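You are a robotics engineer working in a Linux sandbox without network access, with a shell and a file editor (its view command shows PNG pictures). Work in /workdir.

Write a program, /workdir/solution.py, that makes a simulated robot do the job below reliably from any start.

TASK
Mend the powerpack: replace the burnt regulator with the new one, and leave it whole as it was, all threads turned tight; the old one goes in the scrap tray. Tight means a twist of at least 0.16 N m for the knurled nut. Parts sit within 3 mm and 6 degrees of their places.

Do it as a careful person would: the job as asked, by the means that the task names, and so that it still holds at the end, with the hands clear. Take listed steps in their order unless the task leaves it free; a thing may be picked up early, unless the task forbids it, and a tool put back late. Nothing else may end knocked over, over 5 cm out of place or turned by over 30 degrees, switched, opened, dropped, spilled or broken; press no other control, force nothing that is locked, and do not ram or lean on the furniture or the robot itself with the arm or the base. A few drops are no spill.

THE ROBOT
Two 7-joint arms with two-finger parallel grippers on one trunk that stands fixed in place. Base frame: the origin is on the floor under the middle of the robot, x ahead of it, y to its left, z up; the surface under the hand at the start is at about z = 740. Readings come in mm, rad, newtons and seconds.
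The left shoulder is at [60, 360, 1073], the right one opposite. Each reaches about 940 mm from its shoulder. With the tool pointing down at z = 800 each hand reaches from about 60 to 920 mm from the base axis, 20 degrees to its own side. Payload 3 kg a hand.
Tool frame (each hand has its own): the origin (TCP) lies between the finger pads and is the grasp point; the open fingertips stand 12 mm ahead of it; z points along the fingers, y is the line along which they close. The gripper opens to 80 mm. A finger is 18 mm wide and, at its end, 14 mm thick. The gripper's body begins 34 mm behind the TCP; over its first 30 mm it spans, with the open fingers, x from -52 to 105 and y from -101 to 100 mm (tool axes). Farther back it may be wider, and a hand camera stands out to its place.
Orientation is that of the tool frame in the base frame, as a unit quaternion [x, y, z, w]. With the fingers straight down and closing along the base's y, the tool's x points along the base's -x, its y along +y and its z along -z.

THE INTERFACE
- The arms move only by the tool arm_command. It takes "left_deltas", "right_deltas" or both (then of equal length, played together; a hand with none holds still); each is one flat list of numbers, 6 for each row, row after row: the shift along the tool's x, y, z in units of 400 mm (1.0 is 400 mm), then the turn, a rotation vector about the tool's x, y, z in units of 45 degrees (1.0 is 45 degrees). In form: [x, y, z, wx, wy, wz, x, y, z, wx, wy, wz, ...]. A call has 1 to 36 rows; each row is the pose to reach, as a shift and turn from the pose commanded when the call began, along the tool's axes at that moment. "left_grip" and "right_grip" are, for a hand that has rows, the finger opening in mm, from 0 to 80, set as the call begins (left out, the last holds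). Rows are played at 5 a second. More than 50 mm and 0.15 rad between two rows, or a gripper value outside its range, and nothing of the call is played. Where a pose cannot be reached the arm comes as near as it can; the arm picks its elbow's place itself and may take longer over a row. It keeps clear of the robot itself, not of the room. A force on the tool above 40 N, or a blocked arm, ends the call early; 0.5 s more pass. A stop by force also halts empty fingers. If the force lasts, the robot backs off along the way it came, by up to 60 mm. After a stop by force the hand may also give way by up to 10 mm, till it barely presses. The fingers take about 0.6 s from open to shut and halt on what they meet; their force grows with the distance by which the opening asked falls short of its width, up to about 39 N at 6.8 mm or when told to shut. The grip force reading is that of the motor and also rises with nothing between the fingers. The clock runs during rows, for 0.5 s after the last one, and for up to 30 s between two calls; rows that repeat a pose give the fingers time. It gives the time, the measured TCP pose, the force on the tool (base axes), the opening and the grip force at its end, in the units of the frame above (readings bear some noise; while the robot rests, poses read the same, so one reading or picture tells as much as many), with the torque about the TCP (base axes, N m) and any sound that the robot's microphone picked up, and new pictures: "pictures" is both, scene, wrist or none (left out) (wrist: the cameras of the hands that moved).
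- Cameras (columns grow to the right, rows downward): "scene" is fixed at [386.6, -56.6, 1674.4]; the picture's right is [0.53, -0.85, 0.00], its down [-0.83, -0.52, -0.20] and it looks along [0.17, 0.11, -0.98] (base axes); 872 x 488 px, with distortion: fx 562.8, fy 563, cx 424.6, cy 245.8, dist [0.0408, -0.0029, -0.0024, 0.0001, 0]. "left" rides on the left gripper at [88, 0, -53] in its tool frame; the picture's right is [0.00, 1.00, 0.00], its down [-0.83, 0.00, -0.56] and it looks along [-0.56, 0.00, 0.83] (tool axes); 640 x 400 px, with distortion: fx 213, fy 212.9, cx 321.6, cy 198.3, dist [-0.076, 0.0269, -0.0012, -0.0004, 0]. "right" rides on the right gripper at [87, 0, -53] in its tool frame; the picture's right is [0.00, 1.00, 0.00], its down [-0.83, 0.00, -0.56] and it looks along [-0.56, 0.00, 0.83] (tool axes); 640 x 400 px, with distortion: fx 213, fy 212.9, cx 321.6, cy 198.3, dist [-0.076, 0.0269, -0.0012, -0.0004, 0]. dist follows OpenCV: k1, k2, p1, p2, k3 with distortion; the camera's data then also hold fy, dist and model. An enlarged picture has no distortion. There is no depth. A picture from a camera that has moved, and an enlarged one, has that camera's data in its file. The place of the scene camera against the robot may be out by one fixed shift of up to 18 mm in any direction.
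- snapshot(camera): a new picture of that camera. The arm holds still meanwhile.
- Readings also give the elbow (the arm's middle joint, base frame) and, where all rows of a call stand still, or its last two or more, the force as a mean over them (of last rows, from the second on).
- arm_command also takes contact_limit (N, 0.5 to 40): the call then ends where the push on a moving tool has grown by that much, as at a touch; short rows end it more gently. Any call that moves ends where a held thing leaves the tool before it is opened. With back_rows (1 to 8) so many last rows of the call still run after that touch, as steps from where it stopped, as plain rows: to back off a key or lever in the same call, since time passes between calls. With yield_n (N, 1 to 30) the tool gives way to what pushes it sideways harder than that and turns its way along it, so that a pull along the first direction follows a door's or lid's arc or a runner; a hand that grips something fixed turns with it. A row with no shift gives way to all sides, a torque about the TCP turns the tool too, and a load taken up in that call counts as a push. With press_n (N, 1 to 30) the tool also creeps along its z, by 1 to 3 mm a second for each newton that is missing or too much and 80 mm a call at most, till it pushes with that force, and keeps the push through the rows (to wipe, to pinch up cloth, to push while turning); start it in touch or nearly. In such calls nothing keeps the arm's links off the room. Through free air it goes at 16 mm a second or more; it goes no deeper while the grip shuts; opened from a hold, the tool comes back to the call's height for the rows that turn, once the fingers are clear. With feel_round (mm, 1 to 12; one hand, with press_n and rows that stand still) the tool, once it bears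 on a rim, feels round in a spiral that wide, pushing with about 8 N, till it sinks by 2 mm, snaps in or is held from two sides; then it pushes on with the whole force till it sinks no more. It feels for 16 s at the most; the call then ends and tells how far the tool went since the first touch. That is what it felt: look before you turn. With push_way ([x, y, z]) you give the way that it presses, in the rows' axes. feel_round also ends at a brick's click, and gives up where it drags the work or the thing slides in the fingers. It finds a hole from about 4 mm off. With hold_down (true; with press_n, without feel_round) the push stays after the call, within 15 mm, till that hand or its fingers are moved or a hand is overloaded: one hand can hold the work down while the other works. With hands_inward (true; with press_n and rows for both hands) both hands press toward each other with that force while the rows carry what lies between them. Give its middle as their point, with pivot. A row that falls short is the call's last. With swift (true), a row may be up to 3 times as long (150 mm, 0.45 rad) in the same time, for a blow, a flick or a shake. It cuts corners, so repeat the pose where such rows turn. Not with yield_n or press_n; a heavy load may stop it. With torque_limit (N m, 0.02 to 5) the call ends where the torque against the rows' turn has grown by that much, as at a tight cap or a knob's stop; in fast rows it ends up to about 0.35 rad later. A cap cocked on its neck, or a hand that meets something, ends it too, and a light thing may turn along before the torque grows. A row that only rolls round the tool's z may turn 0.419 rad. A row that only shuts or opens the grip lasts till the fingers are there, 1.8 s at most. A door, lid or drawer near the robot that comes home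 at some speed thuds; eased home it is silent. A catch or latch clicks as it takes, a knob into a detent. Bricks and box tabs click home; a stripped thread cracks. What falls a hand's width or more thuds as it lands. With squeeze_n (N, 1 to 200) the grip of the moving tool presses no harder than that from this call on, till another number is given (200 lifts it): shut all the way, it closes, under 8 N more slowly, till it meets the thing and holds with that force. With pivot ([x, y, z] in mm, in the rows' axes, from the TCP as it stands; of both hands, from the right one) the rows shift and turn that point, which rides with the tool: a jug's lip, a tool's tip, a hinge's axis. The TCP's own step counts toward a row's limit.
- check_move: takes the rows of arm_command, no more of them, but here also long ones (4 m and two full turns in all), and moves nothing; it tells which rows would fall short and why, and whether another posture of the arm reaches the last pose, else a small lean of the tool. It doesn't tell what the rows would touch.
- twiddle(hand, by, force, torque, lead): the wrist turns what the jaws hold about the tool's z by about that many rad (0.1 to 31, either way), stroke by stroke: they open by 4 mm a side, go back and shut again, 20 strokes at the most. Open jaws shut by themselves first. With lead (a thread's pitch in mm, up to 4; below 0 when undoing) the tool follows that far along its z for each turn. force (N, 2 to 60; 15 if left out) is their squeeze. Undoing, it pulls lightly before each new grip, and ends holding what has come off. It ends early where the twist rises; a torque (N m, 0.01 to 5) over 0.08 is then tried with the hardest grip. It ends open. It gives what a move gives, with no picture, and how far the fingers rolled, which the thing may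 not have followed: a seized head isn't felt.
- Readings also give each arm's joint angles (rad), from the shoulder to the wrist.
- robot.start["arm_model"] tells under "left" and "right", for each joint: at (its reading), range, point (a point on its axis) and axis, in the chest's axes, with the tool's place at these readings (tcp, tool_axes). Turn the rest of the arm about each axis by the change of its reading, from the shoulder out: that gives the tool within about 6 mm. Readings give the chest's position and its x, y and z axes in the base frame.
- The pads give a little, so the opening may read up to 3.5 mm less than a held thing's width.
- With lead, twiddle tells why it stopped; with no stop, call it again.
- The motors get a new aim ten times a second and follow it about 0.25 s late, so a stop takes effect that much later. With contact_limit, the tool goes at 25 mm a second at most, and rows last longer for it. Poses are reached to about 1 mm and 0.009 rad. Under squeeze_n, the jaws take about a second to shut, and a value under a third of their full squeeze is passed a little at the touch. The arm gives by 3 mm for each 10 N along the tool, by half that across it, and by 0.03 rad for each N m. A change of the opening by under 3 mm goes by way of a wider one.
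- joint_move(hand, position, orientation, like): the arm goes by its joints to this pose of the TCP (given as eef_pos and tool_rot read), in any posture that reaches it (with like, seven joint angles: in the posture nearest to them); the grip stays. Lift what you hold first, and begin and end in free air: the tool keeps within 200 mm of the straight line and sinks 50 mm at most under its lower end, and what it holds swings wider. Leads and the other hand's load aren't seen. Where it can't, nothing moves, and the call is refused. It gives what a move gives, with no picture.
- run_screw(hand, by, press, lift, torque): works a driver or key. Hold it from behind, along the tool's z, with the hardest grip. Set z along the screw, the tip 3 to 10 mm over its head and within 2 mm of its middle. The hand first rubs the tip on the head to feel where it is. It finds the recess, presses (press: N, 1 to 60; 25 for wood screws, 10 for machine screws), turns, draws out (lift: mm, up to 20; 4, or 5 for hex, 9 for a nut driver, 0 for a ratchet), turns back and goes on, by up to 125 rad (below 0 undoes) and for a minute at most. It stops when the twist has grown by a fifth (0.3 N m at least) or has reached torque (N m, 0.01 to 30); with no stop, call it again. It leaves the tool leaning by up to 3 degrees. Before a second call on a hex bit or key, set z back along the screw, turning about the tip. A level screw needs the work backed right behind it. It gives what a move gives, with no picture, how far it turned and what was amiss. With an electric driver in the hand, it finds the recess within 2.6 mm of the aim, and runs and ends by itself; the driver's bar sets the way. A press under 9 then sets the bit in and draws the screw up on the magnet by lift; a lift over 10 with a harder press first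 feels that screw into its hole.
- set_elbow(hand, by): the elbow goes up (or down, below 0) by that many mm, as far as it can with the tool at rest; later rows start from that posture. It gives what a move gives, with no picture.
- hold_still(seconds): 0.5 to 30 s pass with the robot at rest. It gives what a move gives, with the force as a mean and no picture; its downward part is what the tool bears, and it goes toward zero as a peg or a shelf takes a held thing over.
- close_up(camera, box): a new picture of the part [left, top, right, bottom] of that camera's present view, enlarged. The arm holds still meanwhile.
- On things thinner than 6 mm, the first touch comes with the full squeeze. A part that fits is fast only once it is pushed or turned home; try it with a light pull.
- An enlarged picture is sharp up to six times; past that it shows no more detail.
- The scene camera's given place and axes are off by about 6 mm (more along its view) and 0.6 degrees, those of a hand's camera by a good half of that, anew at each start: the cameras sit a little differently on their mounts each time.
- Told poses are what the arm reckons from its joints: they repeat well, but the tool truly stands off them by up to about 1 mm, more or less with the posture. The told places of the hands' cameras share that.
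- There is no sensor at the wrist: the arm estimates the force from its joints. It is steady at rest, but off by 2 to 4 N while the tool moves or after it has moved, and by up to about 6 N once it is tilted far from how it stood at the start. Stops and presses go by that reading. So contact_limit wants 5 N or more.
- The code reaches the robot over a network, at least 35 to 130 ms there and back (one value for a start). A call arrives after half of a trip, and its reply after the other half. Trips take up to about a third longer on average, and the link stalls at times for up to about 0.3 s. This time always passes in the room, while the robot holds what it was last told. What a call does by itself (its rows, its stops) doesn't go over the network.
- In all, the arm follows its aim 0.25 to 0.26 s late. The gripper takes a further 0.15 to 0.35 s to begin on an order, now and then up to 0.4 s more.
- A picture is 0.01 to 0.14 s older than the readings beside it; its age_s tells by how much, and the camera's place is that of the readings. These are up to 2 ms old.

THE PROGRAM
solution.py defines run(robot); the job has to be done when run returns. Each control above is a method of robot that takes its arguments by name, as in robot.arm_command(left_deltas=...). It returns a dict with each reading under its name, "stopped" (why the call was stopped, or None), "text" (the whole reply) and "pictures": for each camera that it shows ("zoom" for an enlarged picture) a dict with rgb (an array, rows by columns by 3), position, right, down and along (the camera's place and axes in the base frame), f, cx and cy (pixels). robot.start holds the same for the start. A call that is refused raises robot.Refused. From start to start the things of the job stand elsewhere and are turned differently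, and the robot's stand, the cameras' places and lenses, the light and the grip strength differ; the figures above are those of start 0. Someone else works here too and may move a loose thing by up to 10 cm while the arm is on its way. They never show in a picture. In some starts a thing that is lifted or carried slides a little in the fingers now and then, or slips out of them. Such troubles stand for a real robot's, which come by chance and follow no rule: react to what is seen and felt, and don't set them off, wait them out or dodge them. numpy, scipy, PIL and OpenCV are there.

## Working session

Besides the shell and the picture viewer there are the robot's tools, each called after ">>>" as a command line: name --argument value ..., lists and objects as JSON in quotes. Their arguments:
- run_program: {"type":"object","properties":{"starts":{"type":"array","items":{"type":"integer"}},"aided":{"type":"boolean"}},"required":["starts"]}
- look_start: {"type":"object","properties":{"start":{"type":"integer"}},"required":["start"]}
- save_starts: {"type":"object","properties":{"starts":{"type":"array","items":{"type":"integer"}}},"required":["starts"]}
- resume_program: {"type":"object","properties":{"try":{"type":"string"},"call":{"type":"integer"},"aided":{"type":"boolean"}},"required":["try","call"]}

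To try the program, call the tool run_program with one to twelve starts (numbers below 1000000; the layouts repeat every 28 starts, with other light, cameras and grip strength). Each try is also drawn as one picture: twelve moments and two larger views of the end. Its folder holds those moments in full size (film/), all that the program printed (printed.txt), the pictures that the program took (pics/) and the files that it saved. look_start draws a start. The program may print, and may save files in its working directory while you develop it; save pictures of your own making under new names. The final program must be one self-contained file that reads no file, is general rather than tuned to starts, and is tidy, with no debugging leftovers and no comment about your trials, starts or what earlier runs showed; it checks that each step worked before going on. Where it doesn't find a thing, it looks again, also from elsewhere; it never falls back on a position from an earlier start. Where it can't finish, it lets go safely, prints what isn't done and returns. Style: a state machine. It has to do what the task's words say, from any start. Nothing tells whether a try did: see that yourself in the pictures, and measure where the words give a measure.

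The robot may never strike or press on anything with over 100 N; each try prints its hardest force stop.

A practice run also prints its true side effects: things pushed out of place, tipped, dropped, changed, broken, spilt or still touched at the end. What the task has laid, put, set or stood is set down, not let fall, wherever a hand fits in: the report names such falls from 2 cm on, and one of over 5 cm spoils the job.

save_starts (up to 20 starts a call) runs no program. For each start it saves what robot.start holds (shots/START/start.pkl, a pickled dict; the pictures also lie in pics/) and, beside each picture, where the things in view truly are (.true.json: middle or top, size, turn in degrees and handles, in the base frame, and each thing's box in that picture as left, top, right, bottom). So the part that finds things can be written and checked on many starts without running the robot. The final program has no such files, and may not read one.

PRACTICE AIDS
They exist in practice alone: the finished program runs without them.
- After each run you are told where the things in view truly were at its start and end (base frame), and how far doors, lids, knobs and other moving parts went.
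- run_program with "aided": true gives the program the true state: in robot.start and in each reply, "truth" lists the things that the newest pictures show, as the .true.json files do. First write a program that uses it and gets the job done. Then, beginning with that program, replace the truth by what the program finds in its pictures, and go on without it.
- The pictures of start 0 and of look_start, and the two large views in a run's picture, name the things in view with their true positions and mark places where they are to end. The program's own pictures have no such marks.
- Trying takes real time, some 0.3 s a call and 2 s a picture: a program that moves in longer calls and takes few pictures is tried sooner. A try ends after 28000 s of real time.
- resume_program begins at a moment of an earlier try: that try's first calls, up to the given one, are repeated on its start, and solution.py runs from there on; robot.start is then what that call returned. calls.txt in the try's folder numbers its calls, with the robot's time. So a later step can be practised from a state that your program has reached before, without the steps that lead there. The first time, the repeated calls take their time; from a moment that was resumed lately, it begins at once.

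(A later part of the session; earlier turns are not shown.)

```bash
cd /workdir && ls -la . dev dev/src && cat dev/build.py && cat dev/src/10_geometry.py dev/src/20_edges.py
```

```text
.:
total 40
drwxr-xr-x  8 agent agent 4096 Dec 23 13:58 .
drwxr-xr-x 22 root  root  4096 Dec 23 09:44 ..
drwxr-xr-x  3 agent agent 4096 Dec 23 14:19 dev
drwxr-xr-x  2 agent agent 4096 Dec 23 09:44 pics
drwxr-xr-x 28 agent agent 4096 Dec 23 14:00 runs
drwxr-xr-x 30 agent agent 4096 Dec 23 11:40 shots
-rw-r--r--  1 agent agent 5515 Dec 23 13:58 solution.py
drwxr-xr-x  3 agent agent 4096 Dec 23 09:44 start0
drwxr-xr-x  2 agent agent 4096 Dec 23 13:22 view

dev:
total 96
drwxr-xr-x 3 agent agent  4096 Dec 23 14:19 .
drwxr-xr-x 8 agent agent  4096 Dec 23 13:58 ..
-rw-r--r-- 1 agent agent  7900 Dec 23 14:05 ba.py
-rw-r--r-- 1 agent agent 13539 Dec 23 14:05 ba1.pkl
-rw-r--r-- 1 agent agent  3228 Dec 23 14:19 ba2.py
-rw-r--r-- 1 agent agent  3491 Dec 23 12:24 base.py
-rw-r--r-- 1 agent agent   289 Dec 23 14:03 build.py
-rw-r--r-- 1 agent agent  1571 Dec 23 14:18 cal1.py
-rw-r--r-- 1 agent agent  1768 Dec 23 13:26 col.py
-rw-r--r-- 1 agent agent  1684 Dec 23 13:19 kin_test.py
-rw-r--r-- 1 agent agent   609 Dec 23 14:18 m1.py
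-rw-r--r-- 1 agent agent   341 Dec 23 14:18 m2.py
-rw-r--r-- 1 agent agent   448 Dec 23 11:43 mont.py
-rw-r--r-- 1 agent agent  1143 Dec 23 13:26 rect.py
-rw-r--r-- 1 agent agent 13347 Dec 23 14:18 sol.py
drwxr-xr-x 2 agent agent  4096 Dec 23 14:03 src
-rw-r--r-- 1 agent agent  1470 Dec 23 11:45 tab.py

dev/src:
total 24
drwxr-xr-x 2 agent agent 4096 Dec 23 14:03 .
drwxr-xr-x 3 agent agent 4096 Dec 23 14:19 ..
-rw-r--r-- 1 agent agent 2833 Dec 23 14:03 10_geometry.py
-rw-r--r-- 1 agent agent 2327 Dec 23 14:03 20_edges.py
-rw-r--r-- 1 agent agent 8187 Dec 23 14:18 30_view.py
import glob,sys
src=''.join(open(f).read() for f in sorted(glob.glob('/workdir/dev/src/*.py')))
open('/workdir/dev/sol.py','w').write(src)
if len(sys.argv)>1:
    open('/workdir/solution.py','w').write(src+''.join(open('/workdir/dev/'+a+'.py').read() for a in sys.argv[1:] if a!='clean'))
"""Mend the powerpack: swap its burnt regulator for the new one.

A state machine undoes the nut, lays cover and heat sink aside, moves the burnt
regulator to the scrap tray, seats the new one and builds the pack up again.
Every thing is found with the cameras right before it is handled, and every
step is checked before the next one begins.

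Lengths are in mm, angles in rad, and a pose is a 4 x 4 matrix.
"""
import math
from dataclasses import dataclass, field
from itertools import product

import cv2
import numpy as np
from scipy.spatial.transform import Rotation

DEG = math.pi / 180
UP = np.array([0.0, 0.0, 1.0])
TABLE_Z = 740.0


class Setback(Exception):
    """A step did not work; its state is entered anew."""


# ---------------------------------------------------------------- geometry

def make_pose(place=(0, 0, 0), turn=(0, 0, 0)):
    """The pose with this place and this rotation vector."""
    pose = np.eye(4)
    pose[:3, :3] = cv2.Rodrigues(np.array(turn, float))[0]
    pose[:3, 3] = place
    return pose


def flat_pose(x, y, z, yaw=0.0):
    return make_pose((x, y, z), (0, 0, yaw))


def tool_down(place, yaw):
    """A tool pose with the fingers straight down and its x along the heading yaw."""
    return flat_pose(*place, yaw) @ np.diag([1.0, -1.0, -1.0, 1.0])


def inverse(pose):
    back = np.eye(4)
    back[:3, :3] = pose[:3, :3].T
    back[:3, 3] = -pose[:3, :3].T @ pose[:3, 3]
    return back


def carry(pose, points):
    """Points given in the pose's frame, in the frame that the pose is given in."""
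    return np.asarray(points, float) @ pose[:3, :3].T + pose[:3, 3]


def shifted(pose, by):
    moved = pose.copy()
    moved[:3, 3] += by
    return moved


def at_height(pose, z):
    return shifted(pose, UP * (z - pose[2, 3]))


def spun(pose, angle):
    """The pose turned about the vertical through its own origin."""
    turned = flat_pose(0, 0, 0, angle) @ pose
    turned[:3, 3] = pose[:3, 3]
    return turned


def turn_of(pose):
    return Rotation.from_matrix(pose[:3, :3]).as_rotvec()


def offset(start, end):
    """Shift and rotation vector from one pose to another, in the first one's axes."""
    step = inverse(start) @ end
    return np.r_[step[:3, 3], turn_of(step)]


def yaw_of(pose):
    return math.atan2(pose[1, 0], pose[0, 0])


def tilt_of(pose):
    return math.acos(min(1.0, abs(pose[2, 2])))


def levelled(pose, z):
    return flat_pose(pose[0, 3], pose[1, 3], z, yaw_of(pose))


def wrap(angle):
    return (angle + math.pi) % (2 * math.pi) - math.pi


def apart(one, other):
    """The level distance between two poses."""
    return float(np.linalg.norm(one[:2, 3] - other[:2, 3]))


def heading(angle):
    return np.array([math.cos(angle), math.sin(angle), 0.0])


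def box_points(xs, ys, zs):
    return np.array(list(product(xs, ys, zs)), float)


# ---------------------------------------------------------------- edge models

# Weights on red, green and blue that tell the inside of an edge from its outside.
LIGHTER = np.array([1.0, 1.0, 1.0]) / 3
DARKER = -LIGHTER
REDDER = np.array([1.0, -1.0, 0.0])
BLUER = np.array([-0.5, -0.5, 1.0])
MORE_RED = np.array([1.0, 0.0, 0.0])
MORE_BLUE = np.array([0.0, 0.0, 1.0])

# When an edge shows: always, or as the wall below or above it faces the camera or not.
ALWAYS, FACING, AVERTED = 0, 1, -1


@dataclass
class Edges:
    """Points on a thing's edges, each with its direction, outward side and contrast."""
    at: np.ndarray
    along: np.ndarray
    out: np.ndarray
    tint: np.ndarray
    shows: np.ndarray

    def __add__(self, other):
        return Edges(*(np.concatenate(pair) for pair in zip(vars(self).values(),
                                                            vars(other).values())))


def edges_at(at, out, tint, shows=ALWAYS, along=None):
    at = np.array(at, float)
    out = np.broadcast_to(np.array(out, float), at.shape)
    along = np.cross(UP, out) if along is None else np.broadcast_to(along, at.shape)
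    return Edges(at, along, out, np.broadcast_to(tint, at.shape), np.full(len(at), shows))


def line(start, end, out, tint, count, shows=ALWAYS):
    way = np.subtract(end, start, dtype=float)
    return edges_at(np.linspace(start, end, count), out, tint, shows, way / np.linalg.norm(way))


def circle(x, y, z, radius, tint, count, shows=ALWAYS):
    out = np.array([heading(2 * math.pi * (k + 0.5) / count) for k in range(count)])
    return edges_at(out * radius + (x, y, z), out, tint, shows)


def rectangle(x, y, z, length, width, tint, counts, corner=1.0, shows=ALWAYS):
    """The four sides of a level rectangle, short of its corners."""
    a, b = length / 2, width / 2
    sides = []
    for side in (-1, 1):
        for along in np.linspace(corner - a, a - corner, counts[0] + 2)[1:-1]:
            sides.append(((x + along, y + side * b, z), (0, side, 0)))
        for across in np.linspace(corner - b, b - corner, counts[1] + 2)[1:-1]:
            sides.append(((x + side * a, y + across, z), (side, 0, 0)))
    return edges_at([at for at, _ in sides], [out for _, out in sides], tint, shows)


def joined(edges):
    edges = list(edges)
    return sum(edges[1:], edges[0])
```

```bash
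cd /workdir && cat dev/src/30_view.py && cat dev/base.py
```

```text
# ---------------------------------------------------------------- pictures

def camera_pose(picture):
    """The camera's told pose, with the picture's right, down and depth as its axes."""
    pose = np.eye(4)
    axes = np.column_stack([picture["right"], picture["down"], picture["along"]])
    pose[:3, :3] = Rotation.from_matrix(axes).as_matrix()
    pose[:3, 3] = picture["position"]
    return pose


def lookup(image, pixels):
    """The image's values at any array of pixel places."""
    flat = pixels.reshape(-1, 2).astype(np.float32)
    grid = np.pad(flat, ((0, -len(flat) % 512), (0, 0))).reshape(-1, 512, 2)
    values = cv2.remap(image, grid, None, cv2.INTER_LINEAR, borderMode=cv2.BORDER_REPLICATE)
    values = values.reshape((-1,) + image.shape[2:])[:len(flat)]
    return values.reshape(pixels.shape[:-1] + image.shape[2:])


class Lens:
    """Maps points in a camera's axes to its pixels."""

    def __init__(self, picture):
        self.focal = np.array([picture["f"], picture.get("fy", picture["f"])], float)
        self.centre = np.array([picture["cx"], picture["cy"]], float)
        self.dist = np.array(picture.get("dist", np.zeros(5)), float)
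        self.size = np.array(picture["rgb"].shape[1::-1])

    def pixels(self, points):
        """Points behind the camera or far to its side land outside the picture."""
        depth = np.maximum(points[..., 2], 1e-3)
        x, y = np.clip(points[..., 0] / depth, -3, 3), np.clip(points[..., 1] / depth, -3, 3)
        k1, k2, p1, p2, k3 = self.dist
        r2 = x * x + y * y
        gain = 1 + r2 * (k1 + r2 * (k2 + r2 * k3))
        bent = np.stack([x * gain + 2 * p1 * x * y + p2 * (r2 + 2 * x * x),
                         y * gain + 2 * p2 * x * y + p1 * (r2 + 2 * y * y)], -1)
        return np.where(points[..., 2:] > 5, bent * self.focal + self.centre, -1e3)


@dataclass
class Fit:
    """A pose that was matched to a picture."""
    pose: np.ndarray
    matched: int
    share: float


class View:
    """One picture with its camera's pose, and a mask of what the hand leaves in sight."""

    def __init__(self, picture, pose):
        self.lens = Lens(picture)
        self.pose = pose
        self.rgb = cv2.GaussianBlur(picture["rgb"].astype(np.float32), (0, 0), 0.7)
        self.open = np.zeros(self.rgb.shape[:2], np.uint8)
        self.open[2:-2, 2:-2] = 1

    def pixels(self, points):
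        return self.lens.pixels(carry(inverse(self.pose), points))

    def in_sight(self, pixels):
        column, row = np.moveaxis(np.clip(pixels, 0, self.lens.size - 1).round().astype(int), -1, 0)
        return self.open[row, column] > 0

    def hide(self, points):
        """Mask the outline of a convex body."""
        outline = cv2.convexHull(self.pixels(points).round().astype(np.int32))
        cv2.fillConvexPoly(self.open, outline, 0)

    def find_edges(self, edges, pose, reach):
        """Seek each edge within reach (mm) of where the pose puts it.

        Gives the edges that should show, the picture's normal to each, its
        pixels per mm, the pixel where it was found, and whether it was.
        """
        at = carry(pose, edges.at)
        out, along = edges.out @ pose[:3, :3].T, edges.along @ pose[:3, :3].T
        towards = self.pose[:3, 3] - at
        distance = np.linalg.norm(towards, axis=1)
        facing = np.sum(out * towards, 1) / distance
        pixel = self.pixels(at)
        tangent = self.pixels(at + 0.2 * along) - pixel
        tangent /= np.linalg.norm(tangent, axis=1, keepdims=True) + 1e-9
        normal = tangent[:, ::-1] * (1, -1)
        scale = np.sum((self.pixels(at + 0.2 * out) - pixel) * normal, 1) / 0.2
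        normal *= np.sign(scale)[:, None]
        shown = np.flatnonzero(self.in_sight(pixel) & (np.abs(scale) > 0.05)
                               & ((edges.shows == ALWAYS) | (edges.shows * facing > 0.05)))
        pixel, tangent, normal = pixel[shown], tangent[shown], normal[shown]
        scale = np.abs(scale[shown])
        if not len(shown):
            return shown, normal, scale, pixel, np.zeros(0, bool)
        limit = np.maximum(reach * scale, 1.5)
        count = int(2 * limit.max()) + 4
        steps = np.arange(-count, count + 1) * 0.5
        probe = pixel[:, None] + steps[None, :, None] * normal[:, None]
        colours = sum(lookup(self.rgb, probe + side * tangent[:, None]) for side in (-1.2, 0, 1.2)) / 3
        profile = np.einsum("nsc,nc->ns", colours, edges.tint[shown])
        drop = (profile[:, :-4] - profile[:, 4:]) / (colours.mean((1, 2))[:, None] + 30)
        steps = steps[2:-2]
        middle = drop[:, 1:-1]
        peak = (middle >= drop[:, :-2]) & (middle > drop[:, 2:]) & (np.abs(steps[1:-1]) <= limit[:, None])
        nearness = 1 - 0.5 * (steps[1:-1] / limit[:, None]) ** 2
        best = np.argmax(np.where(peak, middle * nearness, -1), 1) + 1
        rows = np.arange(len(shown))
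        before, top, after = (drop[rows, best + k] for k in (-1, 0, 1))
        fraction = np.clip(0.5 * (before - after) / np.minimum(before - 2 * top + after, -1e-6), -1, 1)
        found = pixel + (steps[best] + 0.5 * fraction)[:, None] * normal
        return shown, normal, scale, found, peak[rows, best - 1] & (top > 0.025)

    def fit(self, edges, start, slack, reaches=(2.5, 2.0, 1.5, 1.0, 0.7, 0.5), prior=None):
        """Match edges to the picture; slack is how far each of the six freedoms may stray."""
        pose, prior = start, start if prior is None else prior
        nudges = np.array([0.05] * 3 + [0.001] * 3)
        nudged = [make_pose(step[:3], step[3:]) for step in np.diag(nudges)]
        matched, share = 0, 0.0
        for reach in reaches:
            shown, normal, scale, found, good = self.find_edges(edges, pose, reach)
            if good.sum() < 8:
                return Fit(pose, 0, 0.0)
            at, normal, scale, found = edges.at[shown[good]], normal[good], scale[good], found[good]
            here = self.pixels(carry(pose, at))
            miss = np.sum((found - here) * normal, 1)
            slope = np.column_stack([np.sum((self.pixels(carry(pose @ nudge, at)) - here) * normal, 1)
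                                     for nudge in nudged]) / nudges
            noise = np.maximum(0.3 * reach * scale, 0.5)
            pull = 1 / np.square(slack)
            step = np.zeros(6)
            for _ in range(4):
                weight = 1 / noise ** 2 / (1 + ((miss - slope @ step) / noise) ** 2) ** 2
                step = np.linalg.solve(slope.T @ (slope * weight[:, None]) + np.diag(pull),
                                       slope.T @ (miss * weight) + pull * offset(pose, prior))
            pose = pose @ make_pose(step[:3], step[3:])
            matched = int(np.sum(np.abs(miss - slope @ step) < np.maximum(0.25 * scale, 0.7)))
            share = matched / len(shown)
        return Fit(pose, matched, share)

    def contrast(self, edges, poses, step):
        """For each pose, how well the picture's contrasts agree with the edges."""
        seen_from = np.array([inverse(self.pose) @ pose for pose in poses])
        towards = inverse(seen_from[len(poses) // 2])[:3, 3] - edges.at
        shown = (edges.shows == ALWAYS) | (edges.shows * np.sum(edges.out * towards, 1) > 0)
        colours, sight = [], True
        for side in (-step, step):
            points = (edges.at + side * edges.out)[shown]
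            pixels = self.lens.pixels(points @ seen_from[:, :3, :3].transpose(0, 2, 1)
                                      + seen_from[:, None, :3, 3])
            colours.append(lookup(self.rgb, pixels))
            sight = sight & self.in_sight(pixels)
        inner, outer = colours
        drop = np.einsum("pnc,nc->pn", inner - outer, edges.tint[shown]) / ((inner + outer).mean(2) / 2 + 30)
        return np.sum(np.clip(drop, -0.15, 0.25) * sight, 1)

    def best_fit(self, edges, starts, slack, prior=None, step=1.0, tries=3):
        """The best match among fits from the most promising of many start poses."""
        order = np.argsort(-self.contrast(edges, starts, step))[:tries]
        fits = [self.fit(edges, starts[k], slack, prior=prior) for k in order]
        return max(fits, key=lambda fit: fit.matched)
import math, pickle
import numpy as np
import cv2
from scipy.spatial.transform import Rotation as Rot

def down(yaw_deg):
    """tool pointing down, tool x along the heading yaw"""
    a=math.radians(yaw_deg)
    x=np.array([math.cos(a),math.sin(a),0.]); z=np.array([0,0,-1.])
    return np.column_stack([x,np.cross(z,x),z])

class Arm:
    def __init__(s,robot,hand):
        s.r=robot; s.h=hand; s.last=robot.start; s.sync()
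    def sync(s): s.cp=s.p.copy(); s.cR=s.R.copy()
    @property
    def p(s): return np.array(s.last[s.h+'_eef_pos'],float)
    @property
    def R(s): return Rot.from_quat(s.last[s.h+'_tool_rot']).as_matrix()
    @property
    def F(s): return np.array(s.last[s.h+'_wrist_force'],float)
    @property
    def gap(s): return s.last[s.h+'_finger_gap']
    def go(s,p=None,R=None,grip=None,step=40,ang=0.12,hold=0,quiet=False,**kw):
        R=s.cR if R is None else R
        p=s.cp if p is None else np.array(p,float)
        d=s.cR.T@(p-s.cp); w=Rot.from_matrix(s.cR.T@R).as_rotvec()
        n=max(1,math.ceil(np.linalg.norm(d)/step),math.ceil(np.linalg.norm(w)/ang))
        rows=[np.r_[d*k/n/400,w*k/n/(math.pi/4)] for k in range(1,n+1)]
        rows+=[rows[-1]]*hold
        a={s.h+'_deltas':[float(v) for r in rows for v in r]}
        if grip is not None: a[s.h+'_grip']=grip
        s.last=s.r.arm_command(**a,**kw)
        if s.last['stopped'] or 'out of reach' in s.last['text'] or 'press_n' in kw or 'yield_n' in kw: s.sync()
        else: s.cp,s.cR=p.copy(),R.copy()
        if not quiet: s.show('go '+str(np.round(p,1)))
        return s.last
    def fine(s,p,R=None,tol=0.25):
        R=s.cR if R is None else R
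        s.go(p,R,quiet=True)
        for _ in range(3):
            e=np.array(p)-s.p; w=Rot.from_matrix(R@s.R.T)
            if np.linalg.norm(e)<tol and w.magnitude()<0.004: break
            s.go(s.cp+e,w.as_matrix()@s.cR,quiet=True); print('   fine',np.round(e,2),round(w.magnitude(),4),'->',np.round(np.array(p)-s.p,2))
    def up(s,dz,**kw): return s.go(s.cp+[0,0,dz],**kw)
    def show(s,t=''):
        l=s.last;h=s.h
        print(t,'| t',l['clock'],'p',l[h+'_eef_pos'],'q',l[h+'_tool_rot'],'F',l[h+'_wrist_force'],'T',l[h+'_ft_torque'],'gap',l[h+'_finger_gap'],l[h+'_gripper_force'],'stop',(l['stopped'] or '')[:70])
        extra=[x for x in l['text'].split('\n') if not x.startswith(('left_','right_','chest','clock','left joints','right joints','stopped in'))]
        if extra: print('   ',extra)
    def snap(s,name,cam=None):
        r=s.r.snapshot(camera=cam or s.h); pic=r['pictures'][cam or s.h]
        pickle.dump(dict(pic=pic,p=s.p,R=s.R,truth=r.get('truth')),open(name+'.pkl','wb')); return pic
    def zoom(s,name,box,cam=None):
        r=s.r.close_up(camera=cam or s.h,box=[int(b) for b in box]); pic=r['pictures']['zoom']
        pickle.dump(dict(pic=pic,p=s.p,R=s.R,truth=r.get('truth')),open(name+'.pkl','wb')); 
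        print(name,{k:(v if k!='rgb' else v.shape) for k,v in pic.items()})
        return pic

def project(pic,P):
    d=np.atleast_2d(P)-pic['position']
    x=d@pic['right']/(d@pic['along']); y=d@pic['down']/(d@pic['along'])
    k=pic.get('dist')
    if k is not None:
        r2=x*x+y*y; g=1+k[0]*r2+k[1]*r2**2+k[4]*r2**3
        x,y=x*g+2*k[2]*x*y+k[3]*(r2+2*x*x), y*g+k[2]*(r2+2*y*y)+2*k[3]*x*y
    return np.c_[pic['cx']+pic['f']*x,pic['cy']+pic.get('fy',pic['f'])*y]
def truth(r):
    t=r['truth']
    if isinstance(t,dict) and 'things' in t: t=t['things']
    return {x['name']:x for x in t}
```

```bash
cd /workdir && cat solution.py | tail -50; cat dev/ba.py | head -80; cat dev/ba2.py | head -50; cat dev/cal1.py dev/kin_test.py dev/tab.py dev/rect.py dev/mont.py
```

```text
    x=d@pic['right']/(d@pic['along']); y=d@pic['down']/(d@pic['along'])
    k=pic.get('dist')
    if k is not None:
        r2=x*x+y*y; g=1+k[0]*r2+k[1]*r2**2+k[4]*r2**3
        x,y=x*g+2*k[2]*x*y+k[3]*(r2+2*x*x), y*g+k[2]*(r2+2*y*y)+2*k[3]*x*y
    return np.c_[pic['cx']+pic['f']*x,pic['cy']+pic.get('fy',pic['f'])*y]
def truth(r):
    t=r['truth']
    if isinstance(t,dict) and 'things' in t: t=t['things']
    return {x['name']:x for x in t}

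def box_of(arm,pic0,P,pad=6):
    """zoom box for world points with the present tool pose"""
    R0=Rot.from_quat(arm.r.start[arm.h+'_tool_rot']).as_matrix(); p0=np.array(arm.r.start[arm.h+'_eef_pos'])
    Q=(np.array(P)-arm.p)@arm.R@R0.T+p0
    uv=project(pic0,Q); lo=np.maximum(uv.min(0)-pad,0); hi=np.minimum(uv.max(0)+pad,[640,400])
    return [lo[0],lo[1],hi[0],hi[1]]
def run(robot):
    import time
    t0=time.time()
    T={}
    T.update(truth(robot.start))
    a=Arm(robot,'left'); b=Arm(robot,'right')
    for arm in (a,b):
        h=arm.h[0]
        for g,box in ((80,[150,180,490,392]),(40,[200,215,440,365]),(0,[240,235,400,335])):
            if g!=80: arm.go(grip=g,hold=3,quiet=True)
            r=robot.close_up(camera=arm.h,box=box)
            pickle.dump(dict(pic=r['pictures']['zoom'],p=arm.p,R=arm.R,gap=arm.gap),open(f'f{h}{g}.pkl','wb'))
    print('fingers',time.time()-t0)
    b.go([305,-271,1150],down(150),grip=80); print(b.last['right_joint angles'])
    c=np.array(T['powerpack cover']['centre']); y=T['powerpack cover']['yaw']%360
    pic0=robot.start['pictures']['left']
    def corners(c,y,hx,hy,z0,z1):
        R=down(y)[:2,:2]
        return [np.r_[c[:2]+R@[i*hx,j*hy],z] for i in(-1,1) for j in(-1,1) for z in (z0,z1)]
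    k=0
    for yaw,h in ((100,900),(150,870),(200,940),(250,880)):
        ex=down(yaw)[:,0]
        a.go(np.r_[c[:2]-ex[:2]*25,h],down(yaw),grip=80,step=50,ang=0.15)
        a.zoom(f'c{k}',box_of(a,pic0,corners(c,y,82,44,805,818))); k+=1
    n=np.array(T['new regulator']['centre']); y=T['new regulator']['yaw']
    if np.linalg.norm(n[:2]-[60,360])<785:
        a.go(np.r_[a.cp[:2],900],down(180),step=50,ang=0.15)
        for yaw,h in ((200,850),(130,840)):
            a.go(np.r_[n[:2],900],down(yaw),step=50,ang=0.15,quiet=True)
            a.go(np.r_[n[:2],h],down(yaw),step=50,ang=0.15)
            a.zoom(f'n{k}',box_of(a,pic0,corners(n,y,30,21,740,756))); k+=1
    a.go([620,60,1050],down(150),step=50,ang=0.15); a.snap('o')
    print('real',time.time()-t0)
import sys; sys.path.insert(0,'/workdir/dev')
from rect import L,TR
from sol import *
import glob,pickle
np.set_printoptions(suppress=True,linewidth=200,precision=2)
MOUNT=np.eye(4); MOUNT[:3,:3]=Rotation.from_matrix(np.array([[0,-0.8269,-0.5624],[1,0,0],[0,-0.5624,0.8269]])).as_matrix(); MOUNT[:3,3]=[86.65,0,-52.8]
def P6(v): return make_pose(v[:3],v[3:])
def fingers(p,gap):
    E=[]
    for s in (-1,1):
        g=gap/2
        E.append(line((p['fx'],s*(g+2),p['tipz']-p['tips']),(p['fx'],s*(g+7.5),p['tipz']),(0,0,1),DARKER,5))
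        E.append(line((p['fx'],s*(g+p['fy']),7),(p['fx2'],s*(g+p['fy2']),-4),(0,s,0),DARKER,8))
        E.append(line((6,s*(g+p['sy']),p['sz']),(-7,s*(g+p['sy2']),p['sz2']),(0,s,0),DARKER,7))
        E.append(line((-8.75,s*(g+1.5),p['bz']-p['bs']),(-8.75,s*(g+6.2),p['bz']),(-1,0,0),DARKER,5))
    return joined(E)
def cover(p,gap=None):
    E=[rectangle(p['sx']+p['sp']*k,0,p['sh'],p['sw'],p['sl'],DARKER,(1,5),0.4) for k in range(-3,4)]
    E.append(rectangle(p['lx'],0,p['lh'],p['ll'],p['lw'],MORE_BLUE,(8,6)))
    E.append(rectangle(0,0,p['oh'],p['ol'],p['ow'],MORE_RED,(12,8),8,AVERTED))
    return joined(E)
def reg(p,gap=None):
    return joined([rectangle(0,0,p['rlh'],p['rll'],p['rlw'],MORE_RED,(8,8),2),circle(p['rh'],0,16,p['rb'],-MORE_BLUE,12),circle(-p['rh'],0,16,p['rs'],-MORE_BLUE,10),
      rectangle(0,0,16,p['rl'],p['rw'],BLUER,(8,5),3,AVERTED)])
def nut(p,gap=None):
    return joined([circle(0,0,15,p['nr'],DARKER,36,AVERTED),circle(0,0,15,p['nh'],DARKER,12),circle(0,0,p['nz'],p['nr2'],DARKER,36,FACING)])
class BA:
    def __init__(s,par,free): s.par=dict(par); s.free=list(free); s.blocks={}; s.obs=[]
    def block(s,key,pose,sig): 
        if key not in s.blocks: s.blocks[key]=dict(base=pose,x=np.zeros(6),sig=np.array(sig,float))
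    def pose(s,key,dx=0): b=s.blocks[key]; return b['base']@P6(b['x']+dx)
    def add(s,name,pic,tool,mount,model,obj,gap=None,jit=None):
        v=View(pic,np.eye(4)); s.obs.append(dict(name=name,v=v,tool=tool,mount=mount,model=model,obj=obj,gap=gap,jit=jit))
    def rel(s,o,key=None,dx=0):
        g=lambda k:s.pose(k,dx if k==key else 0)
        T=inverse(g(o['mount']))
        if o['obj'] is None: return T
        if o['jit']: T=T@inverse(g(o['jit']))
        return T@inverse(o['tool'])@g(o['obj'])
    def step(s,reach,verbose=False,fix=False):
        keys=list(s.blocks); idx={k:len(s.free)+6*i for i,k in enumerate(keys)}; n=len(s.free)+6*len(keys)
        H=np.zeros((n,n)); b=np.zeros(n); stats={}
        for o in s.obs:
            E=o['model'](s.par,o['gap']); T=s.rel(o); v=o['v']
            shown,normal,scale,found,good=v.find_edges(E,T,reach)
            k=shown[good]; normal,scale,found=normal[good],scale[good],found[good]
            if len(k)<5: continue
            here=v.pixels(carry(T,E.at[k])); miss=np.sum((found-here)*normal,1); cols=[];J=[]
            for i,f in enumerate(s.free):
                if fix: continue
                q=dict(s.par); q[f]+=0.01; at=o['model'](q,o['gap']).at
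                if np.abs(at-E.at).max()>0: cols.append(i); J.append(np.sum((v.pixels(carry(T,at[k]))-here)*normal,1)/0.01)
            for key in (o['mount'],o['obj'],o['jit']):
                if key is None: continue
                for j in range(6):
                    h=0.01 if j<3 else 1e-4; dx=np.zeros(6); dx[j]=h
                    cols.append(idx[key]+j); J.append(np.sum((v.pixels(carry(s.rel(o,key,dx),E.at[k]))-here)*normal,1)/h)
            J=np.array(J).T; noise=np.maximum(0.3*reach*scale,0.5); w=1/noise**2/(1+(miss/noise)**2)**(1 if reach>0.9 else 2)
            H[np.ix_(cols,cols)]+=J.T@(J*w[:,None]); b[cols]+=J.T@(miss*w)
            stats.setdefault(o['model'].__name__,[]).append((np.mean(np.abs(miss)<0.7)*len(k)/len(shown),np.median(np.abs(miss))))
            o['res']=(E,k,miss/scale,found,shown)
        for i in range(len(s.free)): H[i,i]+=1.0
        for k in keys:
            B=s.blocks[k]; r=idx[k]+np.arange(6); H[r,r]+=1/B['sig']**2; b[r]-=B['x']/B['sig']**2
        d=np.linalg.solve(H,b)
        for i,f in enumerate(s.free): s.par[f]+=d[i]
        for k in keys: s.blocks[k]['x']+=d[idx[k]:idx[k]+6]
        if verbose: print(reach,{k:np.mean(v,0).round(2).tolist() for k,v in stats.items()})
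    def draw(s,o):
        im=np.clip(255*(o['v'].rgb/255)**0.7,0,255).astype(np.uint8)[...,::-1].copy()
        if 'res' not in o: return cv2.resize(im,(640,400))
        E,k,miss,found,shown=o['res']; px=o['v'].pixels(carry(s.rel(o),E.at))
        for i in shown: cv2.circle(im,tuple(int(round(a)) for a in px[i]),1,(0,0,255),-1)
        for i,m in zip(k,miss):
            if abs(m)<0.25: cv2.circle(im,tuple(int(round(a)) for a in px[i]),1,(0,255,0),-1)
        cv2.putText(im,o['name'],(4,16),0,0.5,(0,255,255),1)
        return cv2.resize(im,(640,400))
def sheet(ims,cols=3,out='/workdir/view/m.png',sc=1):
    ims=[cv2.resize(i,(int(640*sc),int(400*sc)),interpolation=cv2.INTER_AREA) for i in ims]
    while len(ims)%cols: ims.append(np.zeros_like(ims[0]))
import sys; sys.path.insert(0,'/workdir/dev')
from cal1 import *
def base(p,gap=None):
    return joined([rectangle(p['px'],0,p['pz'],p['pl'],p['pw'],MORE_RED,(12,10)),rectangle(p['tx'],0,p['tz'],p['tl'],p['tw'],MORE_BLUE,(4,8)),
       circle(p['cx'],p['cy'],p['cz'],p['cr'],LIGHTER,12),circle(p['cx'],-p['cy'],p['cz'],p['cr'],LIGHTER,12),rectangle(0,0,p['bz2'],p['bl'],p['bw'],DARKER,(12,6),8,AVERTED)])
def seat(p,gap=None):
    return base(p)+rectangle(p['dx'],0,p['dz'],p['dl'],p['dw'],MORE_BLUE,(8,5))
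def sink(p,gap=None):
    E=[rectangle(0,s*p[f'f{k}'],22,p['fl'],p['fw'],LIGHTER,(6,1),0.5) for k in range(3) for s in(-1,1)]
    return joined(E+[circle(18,0,p['hz'],p['hb'],DARKER,10),circle(-18,0,p['hz'],p['hs'],DARKER,8)])
def old(p,gap=None):
    return joined([rectangle(0,0,16,25.1,26.1,LIGHTER,(8,8),2),rectangle(0,0,16,52,34,DARKER,(8,5),3,AVERTED),circle(18,0,16,3.55,DARKER,12),circle(-18,0,16,2.36,DARKER,10)])
P2=dict(px=36.,pz=19.,pl=78.,pw=70.,tx=-47.3,tz=57.,tl=16.,tw=40.,cx=5.3,cy=22.,cz=42.5,cr=5.,bz2=12.,bl=164.,bw=88.,dx=46.3,dz=21.,dl=44.,dw=24.,
 f0=6.2,f1=12.1,f2=18.1,fl=52.,fw=1.8,hz=4.,hb=3.6,hs=2.4,nr=11.8,nh=3.2,nz=3.,nr2=11.8)
B=BA(P2,list(P2)); T=flat_pose(638,-39,740,-177*DEG)
B.block('m',M1['left'],[.05,.05,.05,.002,.002,.002]); B.block('base',T,[1,1,.02,1e-4,1e-4,.02])
B.block('sink',T@make_pose((46,0,37)),[1,1,.5,1e-4,1e-4,.02]); B.block('old',T@make_pose((46,0,21)),[1,1,.5,1e-4,1e-4,.02])
def add(f,model,obj,pose=None,sig=None):
    d=L(f'runs/{f[:3]}_start1/{f[3:]}.pkl'); B.block(('j',f),np.eye(4),(0.15,0.15,0.3)+(0.0005,)*3)
    if pose is not None: B.block(obj,pose(d),sig)
    B.add(f+model.__name__,d['pic'],toolpose(d),'m',model,obj,jit=('j',f))
def tp(name,h):
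    def f(d):
        t={x['name']:x for x in d['truth']}[name]; return flat_pose(*t['centre'][:2],t['centre'][2]-h/2,t['yaw']*DEG)
    return f
for f in ('007cz','007dz','007ez','008az'): add(f,base,'base'); add(f,sink,'sink')
add('008dz',base,'base'); add('008dz',old,'old')
for f in ('008gz','008hz','008iz'): add(f,seat,'base')
add('008bz',sink,'s2',tp('heat sink',22),[1,1,1,.01,.01,.02]); add('008cz',sink,'s3',tp('heat sink',22),[1,1,.05,1e-4,1e-4,.02])
add('008ez',old,'o2',tp('burnt regulator',16),[1,1,1,.01,.01,.02]); add('008fz',old,'o3',tp('burnt regulator',16),[1,1,1,.01,.01,.02])
add('006az',nut,'n1',tp('knurled nut',15),[1,1,1,.01,.01,.002])
n0=len(B.obs)
for s in (2,6,12,17,23,11,19,26):
    B.block(('m',s),poses['m',s,'l'],[.01]*3+[1e-5]*3); B.block(('n',s),poses['cover',s]@make_pose((-14,0,52.7)),[1,1,.3,1e-4,1e-4,1e-3])
    for k in range(4):
        d=L(f'runs/016_start{s}/c{k}.pkl'); B.block(('j',s,k),poses['j',s,f'c{k}'],[.01]*3+[1e-5]*3); B.add(f'{s}c{k}',d['pic'],toolpose(d),('m',s),nut,('n',s),jit=('j',s,k))
for r in (1.5,1.5,1.5): B.step(r,fix=True)
for r in (1.5,1.5,1.5,1,1,1,.7,.7,.5,.5): B.step(r)
B.step(.5,True)
print({k:round(float(v),2) for k,v in B.par.items()})
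for k in ('sink','old'): print(k,offset(B.pose('base'),B.pose(k)))
for k in ('m','base','s2','s3','o2','o3','n1'): print(k,B.blocks[k]['x']*[1,1,1,1e3,1e3,1e3])
print('nut',np.array([B.blocks['n',s]['x'][:3] for s in (2,6,12,17,23,11,19,26)]).T)
sheet([B.draw(o) for o in B.obs[:n0+2]],4,sc=0.78)
import sys; sys.path.insert(0,'/workdir/dev')
from ba import *
par,poses=L('/workdir/dev/ba1.pkl')
def calib(pic,gap):
    v=View(pic,np.eye(4)); best=None
    E=fingers(par,gap); E=Edges(carry(inverse(MOUNT),E.at),E.along@MOUNT[:3,:3],E.out@MOUNT[:3,:3],E.tint,E.shows)
    st=[make_pose(p) for p in box_points(np.arange(-8,8.1,1.6),np.arange(-8,8.1,1.6),np.arange(-16,16.1,2))]
    best=v.best_fit(E,st,[2.5,2.5,4,.0035,.0035,.0035],prior=np.eye(4),step=1.5)
    return MOUNT@inverse(best.pose),best
def rectv(v,T,z,hx,hy,res,txt='',cx=0):
    X,Y=np.meshgrid(np.arange(-hx,hx,res)+cx,np.arange(hy,-hy,-res)); im=lookup(v.rgb,v.pixels(carry(T,np.dstack([X,Y,X*0+z]))))
    im=np.clip(255*(im/255)**.7,0,255).astype(np.uint8)[...,::-1].copy()
    for x in range(-100,100,10):
        for y in range(-50,51,10): cv2.circle(im,(int(round((x-cx+hx)/res)),int(round((hy-y)/res))),2 if x%50==0 and y==0 else 1,(0,0,255) if x%50==0 else (0,255,255),-1)
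    cv2.putText(im,txt,(4,16),0,.5,(0,255,255),1); return im
s1=L('/workdir/shots/1/start.pkl')
M1={h:calib(s1['pictures'][h],s1[h+'_finger_gap'])[0] for h in('left','right')}
def V1(f,h='left'):
    d=L('/workdir/runs/'+f[:3]+'_start1/'+f[3:]+'.pkl'); return View(d['pic'],toolpose(d)@M1[h])
if __name__=='__main__':
    print({h:offset(MOUNT,m) for h,m in M1.items()})
    T=flat_pose(638,-39,740,-177*DEG)
    r=[np.hstack([rectv(V1(f),T,z,95,50,.2,f'{f} z{z}') for f,z in row]) for row in ((('007cz',19),('007dz',19)),(('007cz',57),('007dz',57)),(('008hz',21),('008az',59)))]
    cv2.imwrite('view/m.png',np.vstack(r))
import sys; sys.path.insert(0,'/workdir/dev')
from rect import *
import re,ast
for i in range(0,28,3):
    s=L(f'shots/{i}/start.pkl'); o=[]
    for h in ['left','right']:
        R=Rot.from_quat(s[h+'_tool_rot']).as_matrix(); pic=s['pictures'][h]
        o.append((np.round(R.T@(pic['position']-s[h+'_eef_pos']),1),np.round(R.T@pic['along'],3),pic['f'],pic['cx'],pic['cy'],pic['dist'][0]))
    print(i,o, s['chest position'])
s=L('shots/1/start.pkl')
def fk(m,q):
    R=np.eye(3);t=np.zeros(3);P=[];A=[]
    for p,a,d in zip(np.array(m['point']),np.array(m['axis']),np.array(q)-m['at']):
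        a=a/np.linalg.norm(a)
        P.append(R@p+t);A.append(R@a)
        r=Rot.from_rotvec(a*d).as_matrix(); t=R@(p-r@p)+t; R=R@r
    return R@m['tcp']+t+[0,0,1073],R@np.array(m['tool_axes']).T,np.array(P)+[0,0,1073],np.array(A)
m=s['arm_model']['left']
rows=[]
for f in ['005','006','007','008']:
  for l in open(f'runs/{f}_start1/printed.txt'):
    g=re.search(r' p (\[.*?\]) q (\[.*?\]).* J (\[.*?\])',l)
    if g: rows.append([np.array(ast.literal_eval(x)) for x in g.groups()])
err=[fk(m,q)[0]-p for p,_,q in rows]; print(np.mean(err,0),np.std(err,0),np.abs(err).max(0))
q=np.array(m['at'])
for k,(p,r,qq) in enumerate(rows):
    p0,R0,_,_=fk(m,q); R1=Rot.from_quat(r).as_matrix(); w=Rot.from_matrix(R1@R0.T).as_rotvec()
    for u in np.linspace(0,1,12)[1:]:
        for it in range(2):
            pc,Rc,P,A=fk(m,q); J=np.vstack([np.cross(A,pc-P).T/1000,A.T])
            e=np.r_[(p0+(p-p0)*u-pc)/1000,Rot.from_matrix(Rot.from_rotvec(w*u).as_matrix()@R0@Rc.T).as_rotvec()]
            q=q+np.linalg.pinv(J)@e
    if k in(0,2,3,4) or k>len(rows)-60 and k%4==0: print(k,np.round(q,2),qq)
import sys; sys.path.insert(0,'/workdir/dev')
from rect import *
import json
ims=[]
for i in range(28):
    s=L(f'shots/{i}/start.pkl'); pic=s['pictures']['scene']
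    t={x['name']:x for x in json.load(open(f'shots/{i}/pics/000_scene.true.json'))['things']}
    c=np.array(t['powerpack base']['centre'][:2])
    res=2.
    im=rect(pic,c,0,740,600,600,res,0)
    hsv=cv2.cvtColor(cv2.GaussianBlur(im,(0,0),1),cv2.COLOR_BGR2HSV)
    m=((hsv[...,0]>45)&(hsv[...,0]<95)&(hsv[...,1]>45)&(hsv[...,2]>20)).astype(np.uint8)
    m=cv2.morphologyEx(m,cv2.MORPH_OPEN,np.ones((3,3)))
    n,lab,st,_=cv2.connectedComponentsWithStats(m); k=1+np.argmax(st[1:,4])
    ys,xs=np.nonzero(lab==k)
    P=np.c_[c[0]-600+xs*res,c[1]+600-ys*res]
    (cx,cy),(w,h),ang=cv2.minAreaRect(P.astype(np.float32))
    if w<h: w,h,ang=h,w,ang-90
    a=math.radians(ang); u=np.array([math.cos(a),math.sin(a)]); nrm=np.array([u[1],-u[0]])
    if nrm[1]>0: nrm=-nrm
    d=(P@nrm).max()
    g=lambda n:np.array(t[n].get('centre',t[n].get('top'))[:2])
    S={'L':np.array([60,360]),'R':np.array([60,-360])}
    print(i,'table c %.0f %.0f size %.0f %.0f ang %.1f wall d %.0f'%(cx,cy,w,h,ang,d),'| to wall: nut %.0f reg %.0f tray %.0f shoulderR %.0f'%(d-g('knurled nut')@nrm,d-g('new regulator')@nrm,d-g('scrap')@nrm,d-S['R']@nrm),
      '| reach',{k:[int(np.linalg.norm(g(n)-v)) for n in ['knurled nut','new regulator','scrap']] for k,v in S.items()}, 'yaw rel',round(t['powerpack base']['yaw']-ang+180)%360)
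import sys; sys.path.insert(0,'/workdir/dev')
from base import *
def rect(pic,c,yaw,z,hx,hy,res,grid=10):
    a=math.radians(yaw); ex=np.array([math.cos(a),math.sin(a),0]); ey=np.array([-math.sin(a),math.cos(a),0])
    xs=np.arange(-hx,hx,res); ys=np.arange(hy,-hy,-res)
    X,Y=np.meshgrid(xs,ys)
    P=np.array([c[0],c[1],z])+X.reshape(-1,1)*ex+Y.reshape(-1,1)*ey
    uv=project(pic,P).astype(np.float32).reshape(X.shape+(2,))
    im=cv2.remap(pic['rgb'],uv[...,0],uv[...,1],cv2.INTER_CUBIC)[...,::-1].copy()
    if grid:
      for x in np.arange(-(hx//grid)*grid,hx,grid):
        for y in np.arange(-(hy//grid)*grid,hy,grid):
            cv2.circle(im,(int(round((x+hx)/res)),int(round((hy-y)/res))),2 if (x==0 or y==0) else 1,(0,0,255) if (x%50==0 and y%50==0) else (0,255,255),-1)
    return im
def L(f): return pickle.load(open(f,'rb'))
import json
def TR(i):
    t={}
    for c in ['scene','left','right']:
        for x in json.load(open(f'/workdir/shots/{i}/pics/000_{c}.true.json'))['things']: t[x['name']]=x
    if 'scrap tray' not in t: t['scrap tray']=dict(centre=t['scrap']['top'][:2]+[752.],yaw=t['scrap']['yaw'])
    return t
import sys,cv2,numpy as np,os
out=sys.argv[1]; cols=int(sys.argv[2]); sc=float(sys.argv[3]); ims=[]
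for f in sys.argv[4:]:
    im=cv2.imread(f); im=cv2.resize(im,(int(640*sc),int(400*sc)),interpolation=cv2.INTER_AREA)
    cv2.putText(im,os.path.basename(f)[:-4],(4,16),0,0.5,(0,255,255),1); ims.append(im)
while len(ims)%cols: ims.append(np.zeros_like(ims[0]))
cv2.imwrite(out,np.vstack([np.hstack(ims[i:i+cols]) for i in range(0,len(ims),cols)]))
```

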